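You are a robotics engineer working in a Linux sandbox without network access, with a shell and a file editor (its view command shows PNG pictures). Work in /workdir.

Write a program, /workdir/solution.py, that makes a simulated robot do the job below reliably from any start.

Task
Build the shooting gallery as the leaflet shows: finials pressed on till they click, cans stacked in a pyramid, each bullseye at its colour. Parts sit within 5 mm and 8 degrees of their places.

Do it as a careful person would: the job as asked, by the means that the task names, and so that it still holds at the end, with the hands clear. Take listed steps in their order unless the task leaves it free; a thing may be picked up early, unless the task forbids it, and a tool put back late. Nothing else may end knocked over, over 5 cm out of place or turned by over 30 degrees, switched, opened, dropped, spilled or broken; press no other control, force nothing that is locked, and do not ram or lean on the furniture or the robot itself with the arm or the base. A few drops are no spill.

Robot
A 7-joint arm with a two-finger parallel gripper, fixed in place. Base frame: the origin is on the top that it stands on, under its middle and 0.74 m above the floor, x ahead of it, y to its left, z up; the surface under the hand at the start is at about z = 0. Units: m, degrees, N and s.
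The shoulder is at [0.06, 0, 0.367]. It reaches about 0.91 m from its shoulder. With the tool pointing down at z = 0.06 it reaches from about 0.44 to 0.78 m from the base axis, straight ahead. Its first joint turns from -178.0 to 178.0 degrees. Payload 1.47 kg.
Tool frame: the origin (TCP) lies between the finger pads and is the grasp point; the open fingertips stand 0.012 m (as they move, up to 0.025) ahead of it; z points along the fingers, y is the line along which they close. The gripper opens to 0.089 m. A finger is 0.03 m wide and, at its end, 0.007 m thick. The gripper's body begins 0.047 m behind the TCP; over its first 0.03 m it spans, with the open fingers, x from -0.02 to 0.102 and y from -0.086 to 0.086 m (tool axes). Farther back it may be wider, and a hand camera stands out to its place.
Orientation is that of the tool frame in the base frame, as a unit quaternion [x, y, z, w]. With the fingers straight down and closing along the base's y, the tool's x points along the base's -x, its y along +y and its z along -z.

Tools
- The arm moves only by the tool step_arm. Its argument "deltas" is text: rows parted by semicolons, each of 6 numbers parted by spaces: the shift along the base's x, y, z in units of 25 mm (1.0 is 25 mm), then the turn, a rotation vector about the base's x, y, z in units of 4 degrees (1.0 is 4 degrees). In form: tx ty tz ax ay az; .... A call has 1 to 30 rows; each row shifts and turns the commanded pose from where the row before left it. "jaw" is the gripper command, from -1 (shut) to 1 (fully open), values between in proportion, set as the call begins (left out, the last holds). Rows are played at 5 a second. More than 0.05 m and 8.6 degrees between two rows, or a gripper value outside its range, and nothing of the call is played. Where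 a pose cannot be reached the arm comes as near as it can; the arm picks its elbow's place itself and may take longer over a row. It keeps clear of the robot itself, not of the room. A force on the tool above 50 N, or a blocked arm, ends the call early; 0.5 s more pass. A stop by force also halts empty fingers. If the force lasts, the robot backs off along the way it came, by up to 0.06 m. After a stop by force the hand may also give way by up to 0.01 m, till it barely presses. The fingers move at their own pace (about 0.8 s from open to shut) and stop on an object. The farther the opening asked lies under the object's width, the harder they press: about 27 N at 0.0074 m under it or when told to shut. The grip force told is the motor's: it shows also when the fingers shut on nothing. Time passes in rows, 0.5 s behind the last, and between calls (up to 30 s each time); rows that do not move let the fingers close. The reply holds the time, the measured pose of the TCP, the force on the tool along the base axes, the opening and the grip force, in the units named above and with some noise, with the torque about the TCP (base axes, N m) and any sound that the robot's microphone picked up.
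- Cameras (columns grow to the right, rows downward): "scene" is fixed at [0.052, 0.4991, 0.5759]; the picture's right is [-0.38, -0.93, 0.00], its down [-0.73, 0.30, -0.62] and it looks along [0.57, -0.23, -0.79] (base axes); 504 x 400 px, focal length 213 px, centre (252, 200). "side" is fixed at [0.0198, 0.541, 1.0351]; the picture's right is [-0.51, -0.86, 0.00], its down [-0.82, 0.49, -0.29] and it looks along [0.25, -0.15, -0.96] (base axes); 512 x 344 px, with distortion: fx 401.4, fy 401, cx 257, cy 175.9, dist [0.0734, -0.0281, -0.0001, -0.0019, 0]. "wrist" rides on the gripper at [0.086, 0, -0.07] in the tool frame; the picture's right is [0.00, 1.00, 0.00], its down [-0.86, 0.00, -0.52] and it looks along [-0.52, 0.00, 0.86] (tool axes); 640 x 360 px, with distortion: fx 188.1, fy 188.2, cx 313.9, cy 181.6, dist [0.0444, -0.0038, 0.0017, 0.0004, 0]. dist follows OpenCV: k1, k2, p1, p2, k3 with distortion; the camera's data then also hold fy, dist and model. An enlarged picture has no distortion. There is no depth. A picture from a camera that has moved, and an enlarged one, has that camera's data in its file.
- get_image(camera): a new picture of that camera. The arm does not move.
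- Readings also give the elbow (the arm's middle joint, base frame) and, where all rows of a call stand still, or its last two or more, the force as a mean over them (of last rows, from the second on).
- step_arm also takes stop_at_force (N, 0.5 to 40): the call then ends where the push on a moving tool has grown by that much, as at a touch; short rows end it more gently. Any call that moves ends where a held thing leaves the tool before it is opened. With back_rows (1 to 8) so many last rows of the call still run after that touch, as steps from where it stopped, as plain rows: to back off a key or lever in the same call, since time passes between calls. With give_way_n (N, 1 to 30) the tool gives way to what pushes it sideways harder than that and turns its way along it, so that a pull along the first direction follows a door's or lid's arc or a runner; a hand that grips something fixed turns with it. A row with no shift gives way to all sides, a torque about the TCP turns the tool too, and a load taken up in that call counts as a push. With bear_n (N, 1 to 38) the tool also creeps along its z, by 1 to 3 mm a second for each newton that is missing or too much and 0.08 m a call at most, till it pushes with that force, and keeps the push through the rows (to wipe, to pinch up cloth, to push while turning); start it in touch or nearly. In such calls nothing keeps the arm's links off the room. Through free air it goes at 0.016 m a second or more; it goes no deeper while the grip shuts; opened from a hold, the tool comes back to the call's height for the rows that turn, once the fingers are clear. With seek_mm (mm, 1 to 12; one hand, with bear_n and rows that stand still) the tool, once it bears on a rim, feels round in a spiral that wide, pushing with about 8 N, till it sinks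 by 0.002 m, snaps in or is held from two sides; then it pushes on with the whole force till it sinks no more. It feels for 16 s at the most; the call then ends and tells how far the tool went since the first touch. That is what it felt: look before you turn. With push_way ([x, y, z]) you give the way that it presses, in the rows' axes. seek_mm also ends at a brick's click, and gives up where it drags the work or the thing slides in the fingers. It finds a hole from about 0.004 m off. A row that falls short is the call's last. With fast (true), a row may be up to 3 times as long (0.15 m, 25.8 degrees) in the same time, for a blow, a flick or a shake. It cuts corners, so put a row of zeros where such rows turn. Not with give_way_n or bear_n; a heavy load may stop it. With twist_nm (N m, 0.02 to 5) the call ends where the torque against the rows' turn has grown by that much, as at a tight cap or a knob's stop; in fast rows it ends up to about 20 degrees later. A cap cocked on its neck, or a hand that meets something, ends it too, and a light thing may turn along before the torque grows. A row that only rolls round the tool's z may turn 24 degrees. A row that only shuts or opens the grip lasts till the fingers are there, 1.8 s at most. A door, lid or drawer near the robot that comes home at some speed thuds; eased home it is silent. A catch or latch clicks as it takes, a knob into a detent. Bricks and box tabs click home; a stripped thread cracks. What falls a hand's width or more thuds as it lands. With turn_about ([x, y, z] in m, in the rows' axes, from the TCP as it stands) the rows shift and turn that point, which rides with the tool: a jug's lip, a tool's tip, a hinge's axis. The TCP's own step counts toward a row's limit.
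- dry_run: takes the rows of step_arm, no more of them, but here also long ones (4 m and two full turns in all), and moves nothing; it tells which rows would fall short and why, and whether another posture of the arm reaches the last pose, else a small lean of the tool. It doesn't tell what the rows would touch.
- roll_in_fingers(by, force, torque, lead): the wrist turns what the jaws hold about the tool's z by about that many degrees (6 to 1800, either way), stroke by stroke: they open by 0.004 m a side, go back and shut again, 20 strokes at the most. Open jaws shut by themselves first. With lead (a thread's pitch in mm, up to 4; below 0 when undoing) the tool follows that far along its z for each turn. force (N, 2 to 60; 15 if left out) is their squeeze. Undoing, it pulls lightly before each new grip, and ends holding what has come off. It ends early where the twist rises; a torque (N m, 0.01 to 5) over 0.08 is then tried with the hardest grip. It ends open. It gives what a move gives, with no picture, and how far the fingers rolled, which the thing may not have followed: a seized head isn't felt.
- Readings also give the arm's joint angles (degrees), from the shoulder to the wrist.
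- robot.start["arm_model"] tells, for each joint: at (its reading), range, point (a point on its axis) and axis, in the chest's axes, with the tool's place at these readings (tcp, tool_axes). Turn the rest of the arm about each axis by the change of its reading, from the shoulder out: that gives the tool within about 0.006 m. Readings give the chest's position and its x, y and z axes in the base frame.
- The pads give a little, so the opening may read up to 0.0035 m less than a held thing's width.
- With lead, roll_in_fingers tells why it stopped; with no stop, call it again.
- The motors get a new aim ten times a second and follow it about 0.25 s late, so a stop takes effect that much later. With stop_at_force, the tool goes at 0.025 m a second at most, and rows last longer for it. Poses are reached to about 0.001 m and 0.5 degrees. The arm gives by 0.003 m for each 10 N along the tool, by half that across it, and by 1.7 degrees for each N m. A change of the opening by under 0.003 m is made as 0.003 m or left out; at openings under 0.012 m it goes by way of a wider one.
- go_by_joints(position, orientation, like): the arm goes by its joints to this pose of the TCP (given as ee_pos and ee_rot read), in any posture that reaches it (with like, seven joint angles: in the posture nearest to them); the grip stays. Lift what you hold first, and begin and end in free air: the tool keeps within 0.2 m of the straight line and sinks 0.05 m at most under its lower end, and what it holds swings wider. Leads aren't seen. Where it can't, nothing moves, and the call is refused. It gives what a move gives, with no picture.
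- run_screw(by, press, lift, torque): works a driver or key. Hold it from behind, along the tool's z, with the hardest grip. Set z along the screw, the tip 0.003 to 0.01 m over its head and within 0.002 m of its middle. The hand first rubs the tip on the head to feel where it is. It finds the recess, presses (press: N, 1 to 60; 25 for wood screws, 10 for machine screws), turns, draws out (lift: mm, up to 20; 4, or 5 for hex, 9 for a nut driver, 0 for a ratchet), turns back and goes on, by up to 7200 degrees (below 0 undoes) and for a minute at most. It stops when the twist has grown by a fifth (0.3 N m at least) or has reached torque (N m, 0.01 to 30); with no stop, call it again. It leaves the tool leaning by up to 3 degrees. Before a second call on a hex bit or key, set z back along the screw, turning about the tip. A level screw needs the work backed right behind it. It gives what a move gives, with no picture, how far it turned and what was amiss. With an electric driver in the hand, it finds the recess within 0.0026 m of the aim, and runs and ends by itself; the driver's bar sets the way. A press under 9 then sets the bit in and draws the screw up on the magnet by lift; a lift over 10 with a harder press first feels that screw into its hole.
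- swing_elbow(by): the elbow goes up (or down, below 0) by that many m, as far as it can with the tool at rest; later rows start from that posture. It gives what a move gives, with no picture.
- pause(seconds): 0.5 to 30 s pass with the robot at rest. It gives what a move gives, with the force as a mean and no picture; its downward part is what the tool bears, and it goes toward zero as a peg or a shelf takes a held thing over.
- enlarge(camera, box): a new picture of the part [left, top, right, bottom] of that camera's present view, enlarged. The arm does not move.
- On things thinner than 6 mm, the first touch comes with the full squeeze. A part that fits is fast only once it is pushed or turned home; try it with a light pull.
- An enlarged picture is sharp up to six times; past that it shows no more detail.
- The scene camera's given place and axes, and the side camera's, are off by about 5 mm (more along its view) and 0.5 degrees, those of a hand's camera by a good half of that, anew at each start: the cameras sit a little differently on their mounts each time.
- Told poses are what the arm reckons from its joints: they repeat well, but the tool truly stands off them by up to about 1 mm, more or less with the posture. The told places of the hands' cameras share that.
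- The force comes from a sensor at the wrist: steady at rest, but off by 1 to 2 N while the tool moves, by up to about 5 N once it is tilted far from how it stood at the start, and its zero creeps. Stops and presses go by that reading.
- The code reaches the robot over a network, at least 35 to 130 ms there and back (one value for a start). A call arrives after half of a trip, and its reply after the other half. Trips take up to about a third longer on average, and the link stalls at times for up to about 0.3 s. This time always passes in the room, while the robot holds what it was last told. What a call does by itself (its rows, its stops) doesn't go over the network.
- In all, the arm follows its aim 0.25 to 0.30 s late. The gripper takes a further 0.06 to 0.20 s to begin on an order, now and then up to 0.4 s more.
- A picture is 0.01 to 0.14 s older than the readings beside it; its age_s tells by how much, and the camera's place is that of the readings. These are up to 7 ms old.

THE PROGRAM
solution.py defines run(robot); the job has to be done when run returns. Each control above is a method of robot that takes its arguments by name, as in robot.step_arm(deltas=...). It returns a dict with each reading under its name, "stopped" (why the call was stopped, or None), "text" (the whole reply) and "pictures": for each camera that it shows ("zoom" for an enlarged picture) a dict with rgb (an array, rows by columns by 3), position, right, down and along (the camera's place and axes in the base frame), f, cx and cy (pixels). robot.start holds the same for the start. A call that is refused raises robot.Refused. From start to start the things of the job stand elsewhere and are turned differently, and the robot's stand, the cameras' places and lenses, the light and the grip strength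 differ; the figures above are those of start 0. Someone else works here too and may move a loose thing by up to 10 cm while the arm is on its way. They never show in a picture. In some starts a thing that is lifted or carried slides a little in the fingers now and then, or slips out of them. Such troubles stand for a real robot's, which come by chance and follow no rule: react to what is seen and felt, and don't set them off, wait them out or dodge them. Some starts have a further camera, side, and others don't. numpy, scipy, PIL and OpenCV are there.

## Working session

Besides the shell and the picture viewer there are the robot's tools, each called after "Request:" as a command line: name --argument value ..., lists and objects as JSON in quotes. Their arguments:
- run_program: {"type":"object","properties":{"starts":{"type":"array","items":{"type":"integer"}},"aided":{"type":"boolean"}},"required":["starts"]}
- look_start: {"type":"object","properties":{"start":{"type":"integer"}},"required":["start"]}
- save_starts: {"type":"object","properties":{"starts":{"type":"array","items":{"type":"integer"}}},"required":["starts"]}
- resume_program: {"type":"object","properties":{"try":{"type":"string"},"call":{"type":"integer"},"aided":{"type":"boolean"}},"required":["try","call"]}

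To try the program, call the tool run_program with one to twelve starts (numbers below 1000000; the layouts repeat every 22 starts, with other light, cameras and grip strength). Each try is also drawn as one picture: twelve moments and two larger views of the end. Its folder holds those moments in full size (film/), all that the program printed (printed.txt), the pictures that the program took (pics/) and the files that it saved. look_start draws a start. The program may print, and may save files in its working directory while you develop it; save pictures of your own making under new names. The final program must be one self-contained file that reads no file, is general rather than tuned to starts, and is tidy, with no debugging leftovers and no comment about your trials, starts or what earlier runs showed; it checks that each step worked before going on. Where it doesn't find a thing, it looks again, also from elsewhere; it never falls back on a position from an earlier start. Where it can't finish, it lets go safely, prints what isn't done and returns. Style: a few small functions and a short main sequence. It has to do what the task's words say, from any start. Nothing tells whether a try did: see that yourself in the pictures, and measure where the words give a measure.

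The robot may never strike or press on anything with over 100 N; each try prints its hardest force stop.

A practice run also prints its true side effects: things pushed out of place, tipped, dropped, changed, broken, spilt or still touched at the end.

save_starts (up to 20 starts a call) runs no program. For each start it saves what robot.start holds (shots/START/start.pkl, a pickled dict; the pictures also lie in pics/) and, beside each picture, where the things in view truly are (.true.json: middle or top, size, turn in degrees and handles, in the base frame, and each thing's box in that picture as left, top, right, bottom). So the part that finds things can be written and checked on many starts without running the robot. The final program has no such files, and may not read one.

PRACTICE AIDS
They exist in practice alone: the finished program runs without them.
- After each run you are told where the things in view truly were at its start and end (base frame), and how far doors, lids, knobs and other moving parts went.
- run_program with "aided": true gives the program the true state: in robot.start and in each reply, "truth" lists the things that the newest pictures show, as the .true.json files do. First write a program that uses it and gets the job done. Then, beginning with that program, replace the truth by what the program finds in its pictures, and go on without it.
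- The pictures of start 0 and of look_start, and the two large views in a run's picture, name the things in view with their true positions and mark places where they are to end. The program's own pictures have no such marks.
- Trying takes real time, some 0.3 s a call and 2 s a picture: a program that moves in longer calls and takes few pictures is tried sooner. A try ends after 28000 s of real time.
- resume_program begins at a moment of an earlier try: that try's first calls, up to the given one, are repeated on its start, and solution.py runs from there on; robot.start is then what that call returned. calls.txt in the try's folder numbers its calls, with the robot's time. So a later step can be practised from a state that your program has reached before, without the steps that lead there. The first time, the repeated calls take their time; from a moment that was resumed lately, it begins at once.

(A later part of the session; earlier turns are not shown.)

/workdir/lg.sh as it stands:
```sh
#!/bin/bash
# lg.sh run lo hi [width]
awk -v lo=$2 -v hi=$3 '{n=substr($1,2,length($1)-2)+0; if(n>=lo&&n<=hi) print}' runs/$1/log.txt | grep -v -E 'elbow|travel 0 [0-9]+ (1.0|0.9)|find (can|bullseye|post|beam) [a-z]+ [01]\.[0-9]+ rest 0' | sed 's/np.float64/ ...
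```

```bash
cd /workdir && cat src/c_kit.py
```

```text
# ---------------------------------------------------------------- the kit

TABLE_TOP, BOARD_TOP, BLOCK_TOP, HOLE_FLOOR, POST_TOP = -11, 18, 36, 3, 128
PAD = 15.5
DOTS = (-90, -30, 30, 90)
MAT, BOARD = box(span(351), (-124, 176), (TABLE_TOP, 0)), box(span(145), span(80), (0, BOARD_TOP))
BLOCK = box(span(54), span(18, -2), (BOARD_TOP, BLOCK_TOP))
TABLE = box(span(1500), span(1500), (-100, TABLE_TOP))
SHEET = at(0, 198, TABLE_TOP) @ turn(x=-27.3)
LEAFLET = [box(span(210), (3, 60), (0, 311)).put(SHEET), box(span(210), (232, 400), (TABLE_TOP, 50))]
LEAFLET_OUTLINE = Shape(apply(SHEET, corners(span(211), [0], [0, 311])), "any")
TUB = box((382, 620), (-31, 280), (TABLE_TOP, 68))
SURROUND, LABEL = box(span(157), span(92), (0, 12)), box(span(53), span(9, -107), span(0.1))
STOPS = [box(span(12), span(92), (0, 12)), box(span(157), span(12), (0, 12)),
         *(box(span(21, x), span(21, y), (0, 12)) for x in (-136, 136) for y in (-71, 71))]
WALLS = [box(span(1500), (400, 500), (0, 1500)), box((-700, -590), span(1500), (0, 1500))]
GROUND = [TABLE, MAT, BOARD, BLOCK]
ROOM = [*GROUND, *STOPS, TUB, *WALLS]


def dot(x):
    return Shape(ring(7.8, BOARD_TOP, x, -68), "colour")


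BOARD_SHAPES = [
    *map(dot, DOTS),
    *(Shape(ring(12.5, BLOCK_TOP, x, -2), "dark") for x in (-29, 0, 29)),
    *(Shape(ring(14.5, BLOCK_TOP, x, -2), "bright") for x in (-29, 0, 29)),
    Shape(corners(span(145), span(80), [BOARD_TOP]), "any")]


def ground(points):
    """The height of the surface under each point."""
    tops = [np.where((np.abs(points[..., :2] - solid.pose[:2, 3]) < solid.half[:2]).all(-1),
                     solid.pose[2, 3] + solid.half[2], TABLE_TOP) for solid in (MAT, BOARD, BLOCK)]
    return np.max(tops, axis=0)


def sunk(points):
    """How far the lowest of the points lies under the surface."""
    return (ground(points) - points[:, 2]).max()


@dataclass(eq=False)
class Rest:
    """A way in which a part stands or lies on a level surface.

    pose:   the part's pose over the origin
    yaws:   the headings at which it is searched for
    shapes: the outlines that it shows
    grips:  poses of the fingertips over the origin, each with a cost
    rolls:  by how much the jaws may be askew as they close on it
    """
    pose: np.ndarray
    yaws: range
    shapes: list
    grips: list
    rolls: range = range(1)


@dataclass(eq=False)
class Kind:
    """A sort of part.

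    turns:  motions that leave it looking the same
    rests:  how it may stand or lie, upright first
    holder: what keeps it upright on the mat at first
    """
    name: str
    solids: list
    turns: list
    rests: list
    holder: list = ()

    def __post_init__(self):
        self.skin = np.concatenate([solid.skin(6) for solid in self.solids])

    def cloud(self, pose):
        return apply(pose, self.skin)

    def rest(self, pose):
        return min(self.rests, key=lambda rest: tilt(pose @ inv(rest.pose)))

    def stance(self, pose):
        """The frame of the surface on which it would rest in this pose."""
        return pose @ inv(self.rest(pose).pose)

    def righted(self, pose):
        """Of the poses that look the same, the one that is nearest to a way of resting."""
        return min((pose @ turned for turned in self.turns), key=lambda same: tilt(self.stance(same)))

    def alike(self, pose):
        """The poses that look the same and have the same side up."""
        level = self.rest(pose).pose
        return [pose @ turned for turned in self.turns if tilt(level @ turned @ inv(level)) < 1]

    def width(self, grip):
        """How far apart the jaws are when they hold it."""
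        x, y, z = coordinates(grip, self.skin)
        return np.ptp(y[(np.abs(x) < PAD) & (z > -1)])

    def ways(self, pose):
        """All the poses in which it could rest at the same place."""
        return [at(*self.stance(pose)[:3, 3]) @ turn(z=yaw) @ rest.pose for rest in self.rests for yaw in rest.yaws]

    def tumbled(self, middle):
        """Poses that are turned in all directions, with the middle of the body at one place."""
        poses = [motion([*middle, *vector]) @ turn(10, 15, 20) @ inv(self.solids[0].pose)
                 for vector in Rotation.create_group("I").as_rotvec(degrees=True)]
        return [self.righted(pose) for pose in poses if sunk(self.cloud(pose)) < 12]


@dataclass(eq=False)
class Part:
    """A part, and other poses that it may have instead."""
    kind: Kind
    colour: str
    pose: np.ndarray
    rivals: list = ()

    @property
    def solids(self):
        return [solid.put(self.pose) for solid in self.kind.solids]


def grips(heights, leans, offsets=(0,), yaws=(0,)):
    """Hand poses that lean and are shifted toward the camera. The heights of the pads' lowest corner each have a cost."""
    return [(turn(z=yaw) @ at(offset, 0, height + PAD * abs(np.sin(np.radians(lean)))) @ turn(y=lean),
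             heights[height] + abs(lean) / 40 + abs(offset) / 60)
            for height, lean, offset, yaw in product(heights, leans, offsets, yaws)]


def tipping_grips(height, x, z, leans=range(30, 61, 5)):
    """Hand poses that lean toward +x, so as to tip a part up. The edge of the fingertips passes through (x, z)."""
    return [(at(x + (z - height) / np.tan(np.radians(lean)), 0, height) @ turn(y=lean) @ at(-PAD) @ turn(z=yaw),
             1 + abs(lean - 45) / 40) for lean, yaw in product(leans, (0, 180))]


def pinches(x, z, depths=(3.5, 7), rolls=(0,), yaws=(0,), cost=0.0, leans=range(-60, 61, 10)):
    """Hand poses that have the point (x, z) between the pads, so far from their tips."""
    return [(at(x, 0, z) @ turn(x=roll) @ turn(z=yaw) @ turn(y=lean) @ at(-spot, 0, -depth) @ turn(z=flip),
             cost + abs(lean) / 40 + abs(roll) / 10 + abs(spot) / 15 + 2 - depth / 5)
            for roll, yaw, lean, spot, depth, flip
            in product(rolls, yaws, leans, (-11, -6, 0, 6, 11), depths, ANY_WAY)]


def copies(options, motions, cost):
    """The same grips, made elsewhere on the part."""
    return [(pose @ tips, own + cost) for pose, (tips, own) in product(motions, options)]


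def yaw_turns(step, flips=()):
    return [flip @ turn(z=yaw) for flip in (np.eye(4), *flips) for yaw in range(0, 360, step)]


def upside_down(height):
    return at(z=height) @ turn(x=180)


def lying(radius, middle, roll=0):
    """The pose of a part that lies with its top toward +x."""
    return at(-middle, 0, radius) @ turn(y=90) @ turn(z=roll)


def near_side(points, eye):
    return (points[:, :2] * (eye[:2] - points[:, :2])).sum(1) > 0


def from_below(points, eye):
    return np.full(len(points), eye[2] < -0.25 * norm(eye))


def clear_of_disc(points, eye):
    rays = (eye - points) / norm(eye - points, axis=1)[:, None]
    return (points[:, 2] < 21) & (DISC.distance(points + rays * np.arange(2, 60, 4)[:, None, None]).min(0) > 0.3)


def face_ring(radius, y):
    return apply(at(z=43) @ turn(x=90), ring(radius, -y))


UPRIGHT, ANY_WAY = np.eye(4), (0, 180)

POST_SHAPES = [
    Shape(np.r_[corners(span(11), span(13), [0]), corners(span(12), span(14), [1, 125])], "any"),
    Shape(corners(span(12), span(14), [125]), "any",
          lambda points, eye: (eye[2] > 130) & ((points[:, 0] < 4) | (np.abs(points[:, 1]) > 7))),
    Shape(np.r_[ring(4.2, 125, -4), ring(4.2, 145, -4), ring(2.2, 149, -4)], "any"),
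    Shape(corners([12], span(3.5), [0, 118]), "dark", lambda points, eye: (eye[0] > 30) & (points[:, 2] < 115))]
POST = Kind("post", [box(span(12), span(14), (0, 125)), cylinder(4.2, (125, 149), -4)], [UPRIGHT], [
    Rest(UPRIGHT, range(0, 360, 45), POST_SHAPES, grips({90: 0}, range(-30, 31, 10), yaws=(0, 90, 180, 270))),
    *(Rest(lying(radius, 62, roll), range(0, 360, 6), POST_SHAPES,
           tipping_grips(4, 25, 12) + tipping_grips(4, 5, 12)
           + grips({4: 0.5, 11: 1.4, 17: 2.1}, (-20, 0, 20), range(-50, 51, 20), ANY_WAY), range(-12, 13, 6))
      for radius, roll in ((12, 0), (14, 90), (12, 180), (14, 270)))],
    [box(span(20), span(22), (0, 12))])

SLAT_OUTLINE = Shape(np.r_[corners(span(114.5), span(3), [2, 34]), corners(span(112.5), span(3), [0, 36])], "colour")
SLAT_TOP = Shape(corners(span(113.5), span(3), [36]), "any")
FLAT = at(0, 18, 3) @ turn(x=90)
SLAT = Kind("slat", [box(span(114.5), span(3), (0, 36))], yaw_turns(180, [upside_down(36)]), [
    Rest(UPRIGHT, range(0, 180, 2), [SLAT_OUTLINE, SLAT_TOP],
         grips({6: 0, 16: 0.8}, range(-20, 21, 5), (20, 30))
         + grips({6: 0.7, 16: 1.5, 25: 4}, range(-20, 21, 5), (-70, -55, -35, 50, 70)), range(-9, 10)),
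    Rest(FLAT, range(0, 180, 3), [SLAT_OUTLINE],
         grips({-7: 0, -3: 0.4, 1: 1.2, 3: 3}, range(-45, 46, 15), range(-90, 91, 15))
         + [(FLAT @ tips, cost) for tips, cost in grips({8: 0}, (-15, 0, 15), (0, 25), ANY_WAY)], range(-24, 25, 4))],
    [box(span(6, x), span(11), (0, 12)) for x in (-90, 90)])
ACROSS_POSTS = at(0, 54, POST_TOP) @ FLAT

BEAM = Kind("beam", [box(span(140), span(14), (0, 12))], yaw_turns(180, [upside_down(12)]), [
    Rest(UPRIGHT, range(0, 180, 3),
         [Shape(corners(span(140), span(14), [0, 12]), "colour"), *(Shape(ring(6.5, 12, x), "dark") for x in (-124, 124))],
         grips({-4: 0, 2.5: 0.1, 6: 3}, range(-25, 26, 5), (-90, -80, -70, 35, 50, 70, 80, 90)), range(-18, 19, 3))])

LONG = (POST, SLAT, BEAM)

FINIAL_OUTLINE = Shape(np.concatenate([ring(*size) for size in ((9.9, 0), (10.5, 0.6), (10.5, 13), (9, 18), (4.5, 21))]), "any")
FINIAL_HOLE, ASKEW = Shape(ring(4.1, 0.8), "dark", from_below), [side * yaw for yaw in (4, 8, 12, 16, 20, 40, 65) for side in (-1, 1)]
FINIAL = Kind("finial", [cylinder(10.5, (0, 18)), cylinder(6, (18, 21))], yaw_turns(10), [
    Rest(UPRIGHT, range(1), [Shape(ring(9, 18), "any", near_side), FINIAL_OUTLINE],
         grips({3: 0}, range(-35, 36, 5), (-6, 0, 6)) + grips({6: 1.5}, range(-20, 21, 10), (-6, 0, 6))),
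    Rest(lying(10.5, 10), range(0, 360, 45), [FINIAL_OUTLINE, FINIAL_HOLE],
         tipping_grips(1.5, -4, 10.5) + pinches(-3.5, 10.5, rolls=(0, -10, 10))
         + pinches(0.5, 10.5, (-1.5, 4), yaws=[90], cost=1) + pinches(-1, 10.5, (3.5, 6), yaws=ASKEW, cost=1.5)
         + pinches(-1, 10.5, [1], yaws=range(-20, 21, 2), cost=2.5, leans=(-60, -55, -50, 50, 55, 60))),
    Rest(at(z=11.4) @ turn(y=150) @ at(z=-10.5), range(0, 360, 45), [FINIAL_OUTLINE, FINIAL_HOLE],
         pinches(-2, 15, (5, 9)) + pinches(-1, 13, [7], yaws=(*ASKEW, 90), cost=1.5)),
    Rest(upside_down(21), range(1), [FINIAL_OUTLINE, FINIAL_HOLE], tipping_grips(1.5, 0, 12) + pinches(0, 14))])

CAN_BAND = [Shape(ring(12.5, z), "colour", near_side) for z in (6, 22)]
CAN = Kind("can", [cylinder(12.5, (0, 28))], yaw_turns(10, [upside_down(28)]), [
    Rest(UPRIGHT, range(1), [Shape(ring(12, 28), "any"), *CAN_BAND], grips({3.5: 0}, range(-40, 41, 5), (-6, 0, 3, 6))),
    Rest(lying(12.5, 14), range(0, 180, 30), [Shape(np.r_[ring(12.5, 0), ring(12.5, 28)], "any"), *CAN_BAND],
         tipping_grips(2, -3, 12.5) + pinches(0, 12.5) + pinches(0, 12.5, (-4, 4), yaws=[90], cost=1))])

DISC = cylinder(20, span(3)).put(at(z=43) @ turn(x=90))
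BULLSEYE_SHAPES = [
    Shape(np.r_[face_ring(20, -3), face_ring(20, 3)], "colour", lambda points, _: points[:, 2] > 26),
    Shape(np.r_[corners(span(6.2), span(2.2), [0]), corners(span(7), span(3), [0.8, 24])], "any", clear_of_disc)]
ON_RIM, FLAT_ON_RIM = tipping_grips(1, -2.5, 3.5), grips({1: 0}, [0], yaws=ANY_WAY)
BULLSEYE = Kind("bullseye", [DISC, box(span(7), span(3), (0, 25))], yaw_turns(180), [
    Rest(UPRIGHT, range(0, 180, 15), BULLSEYE_SHAPES, grips({42: 0}, range(-30, 31, 10)), range(-9, 10, 3)),
    Rest(lying(3, 43, 90), range(0, 360, 30), BULLSEYE_SHAPES,
         ON_RIM + copies(ON_RIM, [turn(z=yaw + flip) for yaw in range(-45, 46, 15) for flip in ANY_WAY], 1)
         + copies(FLAT_ON_RIM, [turn(z=yaw) for yaw in range(-30, 31, 15)], 0) + copies(FLAT_ON_RIM, [at(-38)], 0.5)
         + copies(ON_RIM, [at(-33) @ turn(z=flip) for flip in ANY_WAY], 1), range(-20, 21, 5)),
    Rest(at(z=20) @ turn(y=72) @ at(z=-43), range(0, 360, 15), BULLSEYE_SHAPES,
         tipping_grips(8, 0, 16, range(20, 56, 5)) + pinches(0, 32, (4, 10), cost=1), range(-20, 21, 4))],
    [box(span(15), span(11), (0, 12))])


@dataclass(eq=False)
class Seat:
    """A place for a part.

    depth:  how far it is let down into its guides
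    push:   the force that brings it home, in N
    shapes: outlines to aim by
    rounds: how often the work has been taken up at this seat
    """
    kind: Kind
    colour: str
    pose: np.ndarray
    depth: float = 0
    push: float = 3
    shapes: list = ()
    part: Part = None
    rounds: int = 0


def hole(x, y, half_x, half_y):
    """The two rims of a chamfered hole in the board."""
    return [Shape(corners(span(half_x + grow, x), span(half_y + grow, y), [BOARD_TOP - 1.2 + grow]), "any")
            for grow in (0, 1.2)]


def peg(x):
    tip = ring(2.2, POST_TOP + 24, x, 54)
    return [Shape(np.r_[ring(4.2, POST_TOP + 12, x, 54), ring(4.2, POST_TOP + 20, x, 54), tip], "any"), Shape(tip, "any")]


def building_order(side, dots):
    """The seats in the leaflet's order. The posts and each row of cans begin at this side, 1 for right and -1 for left."""
    slats, rows = zip(("green", "teal", "blue"), BOARD_TOP + 36 * np.arange(3)), [(29, 0, -29), (14.5, -14.5), (0,)]
    return [
        *(Seat(POST, "wood", at(x, 54, HOLE_FLOOR) @ turn(z=yaw), BOARD_TOP - HOLE_FLOOR, 10, hole(x, 54, 12.2, 14.2))
          for x, yaw in ((120, 180), (-120, 0))[::side]),
        *(Seat(SLAT, colour, at(0, 54, z), POST_TOP - z, 5) for colour, z in slats),
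        Seat(BEAM, "red", at(0, 54, POST_TOP), 24, 6),
        *(Seat(FINIAL, "white", at(x, 54, POST_TOP + 12), 12, 5, peg(x)) for x in (-124, 124)),
        *(Seat(CAN, "orange", at(side * x, -2, BLOCK_TOP + 28 * row)) for row, xs in enumerate(rows) for x in xs),
        *(Seat(BULLSEYE, colour, at(x, -52, HOLE_FLOOR), BOARD_TOP - HOLE_FLOOR, 6, [*hole(x, -52, 7.3, 3.3), dot(x)])
          for colour, x in zip(dots, DOTS))]
```

```bash
cd /workdir && cat src/h_bench.py
```

```text
# ---------------------------------------------------------------- what is where

HEADINGS = (90, -90, 45, 135, 0, 180, -45, -135)
ON_MAT = [(-270, -30), (-270, 150), (-90, 150), (-90, -30), (90, -30), (90, 150), (270, 150), (270, -30)]
OFF_MAT = [(330, 290), (-330, 290), (-450, 200), (-450, -30), (-420, -250), (-170, -250), (50, -250), (350, -250)]


class Bench:
    """The arm, the room and the parts, as far as they are known."""

    def __init__(self, arm, board_view):
        self.arm, self.gains, self.parts, self.holders = arm, white_balance(board_view), [], []
        self.failed_picks, self.leaflet = [], LEAFLET
        self.fixed = ROOM + [solid.put(inv(arm.kit)) for solid in STAND]
        self.seats = building_order(1 if arm.shoulder[0] > 0 else -1, dot_colours(board_view, self.gains))

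    def solids(self, without=None, but=GROUND):
        """All that is in the way, without one part and some of the room."""
        parts = [solid for part in self.parts if part is not without for solid in part.solids]
        return [solid for solid in self.fixed + self.leaflet + self.holders + parts if solid not in but]

    def next_seat(self):
        return next((seat for seat in self.seats if not seat.part), None)

    def loose(self, kind, colour):
        seated = [seat.part for seat in self.seats]
        return [part for part in self.parts if (part.kind, part.colour) == (kind, colour) and part not in seated]

    def untried(self, picks):
        return [pick for pick in picks if all(np.abs(difference(pick, other)).max() > 4 for other in self.failed_picks)]

    def strays(self):
        """The finials that have rolled to the edge of the arm's reach."""
        return [part for part in self.loose(FINIAL, "white") if self.arm.spare(at(*part.pose[:3, 3])) < -60]

    def route(self, end, load):
        """Legs that lead up, across and down, no higher than is needed to pass everything."""
        arm, routes = self.arm, []
        start, solids = arm.hand, self.solids(load[0] if load else None, but=())
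        points, radii = hand_cloud(round(arm.opening))
        if load:
            cloud = load[0].kind.cloud(load[1])
            points, radii = np.r_[points, cloud], np.r_[radii, np.zeros(len(cloud))]

        def gap(poses, drift=0):
            return min(min(clearance(apply(pose, points), solids, radii), arm.forearm_gap(pose, solids, drift)) for pose in poses)

        for aside, rise in product(((0, 0), (0, 55), (-20, 0), (20, 0), (0, 20), (0, -20)), range(0, 260, 15)):
            height, out = max(start[2, 3], end[2, 3]) + rise, at(*aside) @ start
            tops = [at(z=height - pose[2, 3]) @ pose for pose in (out, end)]
            if max(map(tilt, tops)) > 25 and norm(difference(start, end)) > 40:
                tops[1:1] = map(levelled, tops)
            stops = [start, out, *map(arm.within_reach, tops), end]
            legs = [arm.between(a, b, 15) for a, b in zip(stops, stops[1:])]
            legs[2:-1] = [[arm.within_reach(pose) for leg in legs[2:-1] for pose in leg]]
            across = gap(legs[2], 80)
            worst = min(across, gap(legs[0] + legs[1] + legs[3])) if across > -3 else across
            routes.append((min(across / 10, worst, 1) - (norm(aside) + rise) / 5000, worst, legs))
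            if across >= 10 and worst >= 1:
                break
        _, worst, legs = max(routes, key=lambda route: route[0])
        print('travel', '%d/%d' % aside if any(aside) else 0, rise, round(_, 2), round(worst, 1), end[:3, 3])  # dev
        if worst < -3:
            raise NoRoom("there is no free way for the hand")
        return [[*leg[::-2][::-1], leg[-1]] for leg in legs]

    def go(self, end, load):
        out, up, across, down = self.route(end, load)
        poses = out + up
        for stage in np.array_split(across, len(across) // 14 + 1):
            must(self.arm.follow([*poses, *stage]))
            self.arm.raise_elbow()
            poses = []
        must(self.arm.follow(down))

    def travel(self, end, opening=None, load=None):
        """Brings the hand to a pose, either with this opening or with a load: a part and its pose in the hand.

        A wrist that has flipped over is first turned back, high up in free air.
        """
        arm = self.arm
        if opening and opening < arm.opening - 2:
            arm.open_to(opening)
        if abs(arm.reading["joint angles"][4]) > 100:
            self.go(at(*arm.shoulder[:2], 330) @ turn(z=arm.outward(np.eye(4))) @ at(380), load)
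            arm.untwist()
        self.go(end, load)
        if opening and opening > arm.opening + 2:
            arm.open_to(opening)

    def look(self, points, without=None):
        """One close picture of the points, or two if they stretch far."""
        arm = self.arm
        whole = View(arm.lens, arm.hand @ arm.mount)
        points = points[whole.sees(points)]
        if len(points) < 2:
            return []
        rows = whole.project(points)[:, 1]
        groups = [rows <= rows.mean(), rows > rows.mean()] if np.ptp(rows) > 170 else [rows > 0]
        views = [arm.look(points[group]) for group in groups]
        for view in views:
            view.blockers += self.solids(without)
        return views

    def look_down(self, x, y, points):
        """A close and a wide picture from above a place, or none if the hand cannot get there."""
        try:
            self.travel(viewpoint(self.arm, x, y, 330, HEADINGS, -20), WIDEST)
        except NoRoom:
            return []
        return [self.arm.look(points), self.arm.look()]

    def inspect(self, survey, kind, colour, poses):
        """Looks at a doubtful place from three sides, and also tries the part propped up on something."""
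        cloud, views = np.concatenate([kind.cloud(pose) for pose in poses]), []
        (x, y, _), frame = cloud.mean(0), corners(*zip(cloud.min(0) - 12, cloud.max(0) + 12))
        for right, back in ((-75, -45), (75, -45), (0, 80)):
            views += self.look_down(x + right, min(y + back, 190), frame)[:1]
        for view in views:
            view.blockers += self.solids()
        fits = survey.rank(kind, colour, poses, views)
        if fits[0][0] < 0.85:
            propped = [at(z=4) @ pose for _, pose in fits[:8]]
            propped += [] if kind in LONG else kind.tumbled((propped[0] @ kind.solids[0].pose)[:3, 3])
            fits = survey.rank(kind, colour, propped, views, True, fits)
        if fits[0][0] < 0.85 and kind is BULLSEYE:
            spun = [kind.righted(fits[0][1] @ DISC.pose @ turn(z=angle) @ inv(DISC.pose)) for angle in range(0, 360, 15)]
            fits = survey.rank(kind, colour, spun, views, True, fits)
        print('inspect', kind.name, colour, round(x), round(y), ' '.join('%d:%.2f' % (kind.rests.index(kind.rest(p)), q) for q, p in fits[:5])); _shot(views, kind.rest(fits[0][1]).shapes, fits[0][1])  # dev
        return fits

    def room_for(self, kind, pose):
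        """Whether such a part could have this pose, given what is known to be there."""
        others, cloud = self.solids(but=GROUND + self.holders), kind.cloud(at(z=2) @ pose)
        return np.mean(np.min([solid.distance(cloud) for solid in others], axis=0) < 1) < 0.25

    def accept(self, kind, colour, fits, least):
        """Adds the part to the known ones if its best fit is good enough."""
        merit, pose = fits[0]
        if merit < least or not self.room_for(kind, pose):
            return False
        rivals = [pose]
        for worth, other in fits:
            if worth > 0.65 * merit and all(norm(difference(other, same)) > 25 for r in rivals for same in kind.alike(r)):
                rivals.append(other)
        self.parts.append(Part(kind, colour, pose, rivals[1:5]))
        print('find', kind.name, colour, '%.2f' % merit, 'rest', kind.rests.index(kind.rest(pose)), difference(np.eye(4), kind.stance(pose)).round(), ' '.join('%d:%.2f' % (kind.rests.index(kind.rest(p)), q) for q, p in fits[1:4]), 'rivals', len(rivals) - 1)  # dev
        return True

    def missing(self, kind, colour):
        """How many more parts of this sort are needed than are known."""
        return sum((seat.kind, seat.colour, seat.part) == (kind, colour, None) for seat in self.seats) - len(self.loose(kind, colour))

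    def find(self, survey, kind, colour, earlier, inspections):
        """Looks for as many parts of this sort as are still needed. Returns whether all were found."""
        doubtful, inspected, seat = [], [], self.next_seat()
        wary = (seat.kind, seat.colour) == (kind, colour) and seat.rounds > 1
        survey.block([TUB] + [solid for solid in self.solids(but=ROOM) if solid.bounds[1][2] > 70])
        survey.discount([part for part in self.parts if part.colour == colour and part.kind is not kind])
        guesses = chain(survey.guesses(kind, colour, lambda pose: self.room_for(kind, pose), self.missing(kind, colour) + 7),
                        ((0.5, [thing.pose]) for thing in [*earlier, seat]
                         if (thing.kind, thing.colour) == (kind, colour) and self.room_for(kind, thing.pose)))
        for score, poses in guesses:
            fits = survey.rank(kind, colour, poses, survey.views)
            print('      ', ' '.join('%d:%.2f' % (kind.rests.index(kind.rest(p)), q) for q, p in fits[:8])) if VERBOSE else 0  # dev
            if not self.accept(kind, colour, fits, 0.8 if wary or tilt(fits[0][1]) > 1 else 0.58):
                doubtful.append((score + fits[0][0], [pose for _, pose in fits[:3]] + poses))
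            if not self.missing(kind, colour):
                return True
        if inspections and kind not in (FINIAL, CAN) and (poses := survey.slanting(kind, colour, self.solids(but=[TABLE, MAT]))):
            doubtful.append((np.inf, [pose for _, pose in survey.rank(kind, colour, poses, survey.views, True)[:4]]))
        for _, poses in sorted(doubtful, key=lambda place: -place[0])[:inspections]:
            if self.missing(kind, colour) and self.room_for(kind, poses[0]):
                inspected.append(self.inspect(survey, kind, colour, poses))
                self.accept(kind, colour, inspected[-1], 0.72)
        for fits in sorted(inspected, key=lambda fits: -fits[0][0]):
            if self.missing(kind, colour):
                self.accept(kind, colour, fits, 0.38 if wary else 0.5)
        return not self.missing(kind, colour)

    def take_stock(self):
        """Forgets where the loose parts were and finds them anew, the large ones first.

        If one is missing, the rest of the table is searched, too, and doubtful places are inspected.
        """
        earlier, views, seated = self.parts, [], [seat.part for seat in self.seats if seat.part]
        sorts = sorted({(seat.kind, seat.colour) for seat in self.seats if not seat.part},
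                       key=lambda sort: (-norm(sort[0].solids[0].half), sort[1]))
        farther = [place for place in OFF_MAT if norm(place - self.arm.shoulder[:2]) > 270]
        for places, inspections in ((ON_MAT, 0), (farther, 5)):
            views += [view for x, y in places for view in self.look_down(x, y, corners(span(190, x), span(115, y), [0]))]
            _pk.dump(([(v.picture, v.camera, v.hand) for v in views], self.arm.kit, self.arm.mount), open('survey.pkl', 'wb')); _pk.dump(([(v.picture, v.camera, v.hand) for v in views], self.arm.kit, self.arm.mount, [(self.seats.index(s), s.part.pose) for s in self.seats if s.part]), open('s%04d.pkl' % len(_log), 'wb')) if inspections else 0  # dev
            shift, quality = fit(views[1::2], [LEAFLET_OUTLINE], np.eye(4), [25, 6, 0, 0, 0, 1.5], at(0, 198))
            print('leaflet', difference(at(0, 198), shift @ at(0, 198)), quality)  # dev
            if quality > 0.6 or not earlier:
                self.leaflet = [solid.put(shift) for solid in LEAFLET]
            survey, self.parts = Survey(views, self.gains), list(seated)
            if all([self.find(survey, kind, colour, earlier, inspections) for kind, colour in sorts]):
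                break
        self.holders = self.holders or [solid.put(part.pose) for part in self.parts if tilt(part.pose) < 1 for solid in part.kind.holder]
```

```bash
cd /workdir && cat mo.py && ls runs/031_start124 | head -30 && ls runs/031_start124 | wc -l && ./lg.sh 031_start124 0 100 200 | grep -v "find" | head -40
```

```text
import cv2,sys,numpy as np,glob
# mo.py cols scale run:n,n,n ...
cols,sc=int(sys.argv[1]),float(sys.argv[2]); ims=[]
for a in sys.argv[3:]:
    r,ns=a.split(':')
    for n in ns.split(','):
        im=cv2.imread('runs/%s/o%04d.jpg'%(r,int(n)))
        if im is None: print('no',r,n); continue
        im=cv2.resize(im,(int(640*sc),int(360*sc)),interpolation=cv2.INTER_AREA); cv2.putText(im,r[4:]+' '+n,(5,16),0,0.5,(255,0,255),1); ims.append(im)
while len(ims)%cols: ims.append(ims[0]*0)
cv2.imwrite('v/a.png',np.vstack([np.hstack(ims[i:i+cols]) for i in range(0,len(ims),cols)]))
calls.pkl
calls.txt
film
film.png
log.txt
o0065.jpg
o0074.jpg
o0075.jpg
o0085.jpg
o0091.jpg
o0180.jpg
o0181.jpg
o0182.jpg
o0192.jpg
o0193.jpg
o0194.jpg
o0208.jpg
o0209.jpg
o0210.jpg
o0224.jpg
o0225.jpg
o0226.jpg
o0236.jpg
o0237.jpg
o0238.jpg
o0246.jpg
o0260.jpg
o0261.jpg
o0271.jpg
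o0277.jpg
192
[2] untwisted [-58. -9. -3. 121. -1. 69. 0.] 4.6
[5] board scene [ -3. -24. 0. 0. 0. -6.] [ -1.63 -21.32 3.62 0. -0. -8.97] 0.9120879120879121
[8] sighting [ 4.72 3.16 -1.8 -0.02 -0.3 -0.06] 0.9968354430379747
[9] sighting [-1.9 2.37 1.24 0.15 -0.02 0.15] 0.9264705882352942
[12] sighting [ 0.3 -0.12 -2.22 -0.17 0.13 0. ] 0.9935064935064936
[13] sighting [-1.94 2.45 1.28 0.18 -0.01 0.15] 0.9705882352941176
[17] sighting [-2.22 4.95 -1.77 0.24 0.22 -0.06] 0.9932659932659933
[18] sighting [-1.91 2.39 1.3 0.12 0.01 0.17] 0.9852941176470589
[18] calibrated [ 1.97 -2.27 0.09 0.01 0.22 0.16 1.11 3.46 -3.41 -0.07] rms 0.09181877857172493 kit [ 345.16 -288.15 11.21 0. 0. 179.96]
[58] leaflet [-0.23 0.44 0. -0. 0. 0.03] 0.7015706806282722
[58] plan post wood rest 0 cost 0.0 grip [ 0. 0. 90. -0. -0. -90.] pick [210. 135. 90.] yaw 90 tilt 0 roll 0 198 seat
[65] sight post [-0.14 -0.09 0.1 -0. -0. -0.12] 0.88 [0.78] 0
[69] closed 24.2 [-0.07 -0.1 -0.07] [0.3, -0.1, 0.1] [0.01, 0.0, 0.0] 27.5
[70] lifted 24.2 [0.1, -0.2, -0.7] [0.04, 0.01, -0.01]
[75] in hand [ 0.15 0.17 -0.38 0.11 -0.03 0.11] [0.82, 0.84, 0.87]
[75] site [0.03 0.18 0. ] 0.66
[76] lined up [ 0.29 0.09 -0.21 0.03 0.05 -0.26]
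[77] lowered [-0.09 -0.14 -0.31 -0.13 -0.11 -0.18] [-0.2, -0.1, 1.0] [0.04, -0.03, 0.0] 24.2 True
[85] sight post [ 0.54 0.04 -0.53 0.09 -0. -0.37] 0.83 [] 0
[85] RESULT post wood [ 0.57 0.22 -0.53 0.09 -0. -0.37]
[85] plan post wood rest 0 cost 0.1 grip [ 0. 0. 89.8 0. 0. 180. ] pick [-210. 135. 90.] yaw -180 tilt 0 roll 0 72 seat
[91] sight post [-0.4 -0.27 -0.09 -0. -0. -0.3 ] 0.89 [0.64] 0
[98] closed 28.1 [ 0.16 0.22 -0.4 ] [-0.1, -0.1, 0.0] [0.02, -0.02, -0.01] 27.7
[99] lifted 28.1 [0.0, -0.2, -0.8] [0.03, -0.01, -0.01]
```

```bash
cd /workdir && cat src/b_vision.py
```

```text
# ---------------------------------------------------------------- pictures

TONES = np.array([[1 / 3, 1, 0.5], [1 / 3, -1, 0.5], [1 / 3, 0, -1]], np.float32)


def tones(rgb):
    """Brightness, redness and yellowness."""
    return np.asarray(rgb, np.float32) @ TONES


def hues(values):
    """Redness and yellowness as shares of the brightness."""
    return values[..., 1:] / (values[..., :1] + 10)


def told_camera(picture):
    pose = at(*1000 * np.asarray(picture["position"]))
    axes = np.column_stack([picture["right"], picture["down"], picture["along"]])
    pose[:3, :3] = Rotation.from_matrix(axes).as_matrix()
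    return pose


class View:
    """A picture, the pose of its camera, and the solids that may block the sight."""

    def __init__(self, picture, camera, hand=None, blockers=()):
        self.picture, self.camera, self.hand, self.blockers = picture, camera, hand, list(blockers)
        self.size = np.array(picture["rgb"].shape[1::-1])

    @cached_property
    def tones(self):
        return tones(cv2.GaussianBlur(self.picture["rgb"].astype(np.float32), (0, 0), 1.0))

    def project(self, points, camera=None):
        lens = self.picture
        x, y, depth = coordinates(self.camera if camera is None else camera, points)
        x, y = np.clip(np.array([x, y]) / np.maximum(depth, 1), -3, 3)
        if "dist" in lens:
            k1, k2, p1, p2, _ = lens["dist"]
            r = x * x + y * y
            gain = 1 + k1 * r + k2 * r * r
            x, y = x * gain + 2 * p1 * x * y + p2 * (r + 2 * x * x), y * gain + 2 * p2 * x * y + p1 * (r + 2 * y * y)
        return np.stack([lens["cx"] + lens["f"] * x - 0.5, lens["cy"] + lens.get("fy", lens["f"]) * y - 0.5], -1)

    def scale(self, points):
        """Pixels per mm at these points."""
        return self.picture["f"] / np.maximum((points - self.camera[:3, 3]) @ self.camera[:3, 2], 1)

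    def sees(self, points):
        columns, rows = np.moveaxis(self.project(points), -1, 0)
        seen = (columns > 3) & (columns < self.size[0] - 4) & (rows > 3) & (rows < self.size[1] - 4)
        inside = points[seen]
        seen[seen] = ~np.any([solid.hides(self.camera[:3, 3], inside) for solid in self.blockers], axis=0)
        return seen

    def mask(self, solid):
        """The pixels that a solid covers."""
        hull = cv2.convexHull(np.rint(self.project(solid.skin(60))).astype(np.int32))
        return cv2.fillConvexPoly(np.zeros(self.size[::-1], np.uint8), hull, 1) > 0

    def sample(self, pixels):
        where = [pixels[..., 1], pixels[..., 0]]
        return np.stack([map_coordinates(self.tones[..., i], where, order=1, mode="nearest") for i in range(3)], -1)


def level_grid(xs, ys, z, step):
    x, y = np.meshgrid(np.arange(*xs, step), np.arange(*ys, step))
    return np.stack([x, y, np.full(x.shape, z)], -1).astype(float)


# ---------------------------------------------------------------- fitting outlines to pictures

@dataclass
class Shape:
    """The hull of some points, and the kind of edge it shows: bright, dark, colour or any.

    only(points, eye) tells which points of the outline can be seen from the eye.
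    """
    points: np.ndarray
    edge: str
    only: object = None


@dataclass
class Marks:
    """Points of an outline, their outward directions in a view, and the edge strength along those."""
    view: View
    points: np.ndarray
    pixels: np.ndarray
    normals: np.ndarray
    strength: np.ndarray
    scale: float


def outline(view, shape, pose):
    """Visible points on the shape's outline, and the outward direction at each in the picture."""
    pixels = view.project(apply(pose, shape.points))
    hull = cv2.convexHull(pixels.astype(np.float32), returnPoints=False)[:, 0]
    hull = np.r_[hull, hull[0]]
    sides = np.diff(pixels[hull], axis=0)
    way = np.r_[0, np.cumsum(norm(sides, axis=1))]
    stations = np.arange(2, way[-1], np.clip(way[-1] / 120, 5, 12))
    side = np.searchsorted(way, stations) - 1
    first, last = shape.points[hull[side]], shape.points[hull[side + 1]]
    share = (stations - way[side]) / np.diff(way)[side]
    near, far = view.scale(apply(pose, first)), view.scale(apply(pose, last))
    points = first + (last - first) * (share * far / (share * far + (1 - share) * near))[:, None]
    normals = sides[side][:, ::-1] * [1, -1] / np.diff(way)[side][:, None]
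    keep = view.sees(apply(pose, points))
    if shape.only is not None:
        keep &= shape.only(points, apply(inv(pose), view.camera[:3, 3]))
    return points[keep], normals[keep]


def shown(views, shapes, pose):
    """Whether enough of the outlines is in sight to judge by."""
    return sum(len(outline(view, shape, pose)[0]) for view, shape in product(views, shapes)) >= 12


def edge_strength(view, pixels, normals, reach, edge):
    steps = np.arange(-reach - 1, reach + 2)[None, :, None]
    across = pixels[:, None] + steps * normals[:, None]
    along = 2 * normals[:, None, ::-1] * [1, -1]
    values = sum(view.sample(across + k * along) for k in (-1, 0, 1)) / 3
    change = values[:, :-2] - values[:, 2:]
    around = cv2.blur(values, (9, 1))[:, 1:-1]
    light = change[..., 0] / (around[..., 0] + 10)
    colour = norm(change[..., 1:] - hues(around) * change[..., :1], axis=-1) / (around[..., 0] + 10)
    return {"bright": light.clip(0), "dark": (-light).clip(0), "colour": colour,
            "any": np.hypot(light, colour)}[edge]


def gather(views, shapes, pose, reach):
    marks = []
    for view, shape in product(views, shapes):
        points, normals = outline(view, shape, pose)
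        if len(points):
            placed = apply(pose, points)
            pixels, scale = view.project(placed), float(np.median(view.scale(placed)))
            strength = edge_strength(view, pixels, normals, int(np.clip(reach * scale, 3, 200)), shape.edge)
            marks.append(Marks(view, points, pixels, normals, strength, scale))
    return marks


def sensitivity(mark, pose, frame):
    """How far each mark moves outward, in pixels, for each of the six motions of the frame."""
    local = inv(frame) @ pose
    shifted = [mark.view.project(apply(frame @ motion(step) @ local, mark.points)) for step in np.eye(6) * 0.05]
    return ((np.array(shifted) - mark.pixels) * mark.normals).sum(-1).T / 0.05


def nearest_edges(mark):
    """The strongest edge at each mark, in pixels outward, and whether it is distinct."""
    rows, reach = np.arange(len(mark.points)), mark.strength.shape[1] // 2
    best = mark.strength[:, 1:-1].argmax(1) + 1
    before, peak, after = (mark.strength[rows, best + k] for k in (-1, 0, 1))
    fine = np.clip((after - before) / (2 * np.maximum(2 * peak - before - after, 1e-6)), -1, 1)
    return best - reach + fine, (peak > 0.035) & (peak >= before) & (peak >= after)


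def search_step(marks, slopes, offset, spread, blur, random):
    """The best of many random motions, judged on edges that are blurred by so many mm."""
    count = sum(len(m.points) for m in marks)
    weight = sum((s / m.scale).T @ (s / m.scale) for m, s in zip(marks, slopes)) / count
    root = np.linalg.cholesky(inv(weight / (1.6 * blur) ** 2 + np.diag(spread ** -2)))
    tries = np.r_[np.zeros((1, 6)), random.uniform(-2, 2, (1500, 6)) @ root.T]
    score = -0.008 * (((offset + tries) / spread) ** 2).sum(1)
    for mark, slope in zip(marks, slopes):
        width, reach = max(blur * mark.scale, 1.5), mark.strength.shape[1] // 2
        bump = -0.5 * (np.arange(-int(1.5 * width), int(1.5 * width) + 1)[None] / width) ** 2
        merit = grey_dilation(mark.strength / (mark.strength + 0.08), structure=bump, mode="constant")
        index = np.clip(np.rint(tries @ slope.T).astype(int) + reach, 0, 2 * reach)
        score += merit[np.arange(len(slope)), index].sum(1) / count
    return tries[score.argmax()]


def polish_step(marks, slopes, offset, spread):
    """A robust least-squares motion, and the share of marks that lie on an edge.

    Blur makes outlines swell or shrink a little, so that is solved for as well.
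    """
    found = [nearest_edges(mark) for mark in marks]
    units = [np.hypot(0.12 * mark.scale, 0.5) for mark in marks]
    slope = np.concatenate([np.c_[s, np.ones(len(s))] / unit for s, unit in zip(slopes, units)])
    gap = np.concatenate([shift / unit for (shift, _), unit in zip(found, units)])
    distinct = np.concatenate([flag for _, flag in found])
    step, offset, spread = np.zeros(7), np.r_[offset, 0], np.r_[spread, 0.4]
    for _ in range(6):
        weight = 0.2 * distinct / (1 + ((gap - slope @ step) / 2) ** 2) ** 2
        step = np.linalg.solve((slope.T * weight) @ slope + np.diag(spread ** -2),
                               (slope.T * weight) @ gap - offset / spread ** 2)
    return step[:6], np.mean(distinct & (np.abs(gap - slope @ step) < 2.5))


def fit(views, shapes, pose, spread, frame=None):
    """Moves the shapes from a guessed pose onto the edges in the views.

    spread tells how far off the guess may be, along and about the axes of the frame.
    Returns the pose and the share of the visible outline that was found.
    """
    spread, offset = np.maximum(np.array(spread, float), 1e-3), np.zeros(6)
    frame = pose if frame is None else frame
    local, random, quality = inv(frame) @ pose, np.random.default_rng(0), 0.0
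    widest = max(spread[:3].max() / 1.6, 1.0)
    for blur in [*np.geomspace(widest, 0.3, 5), 0, 0, 0]:
        marks = gather(views, shapes, frame @ local, max(6 * blur, 0.8))
        if sum(len(m.points) for m in marks) < 12:
            return pose, 0.0
        slopes = [sensitivity(mark, frame @ local, frame) for mark in marks]
        if blur:
            step = search_step(marks, slopes, offset, spread, blur, random)
        else:
            step, quality = polish_step(marks, slopes, offset, spread)
        frame, offset = frame @ motion(step), offset + step
    return frame @ local, quality
```

```bash
cd /workdir && python3 mo.py 3 0.8 031_start124:192,193,194,246,260,261,271,85,91
```

```text
(no output)
```

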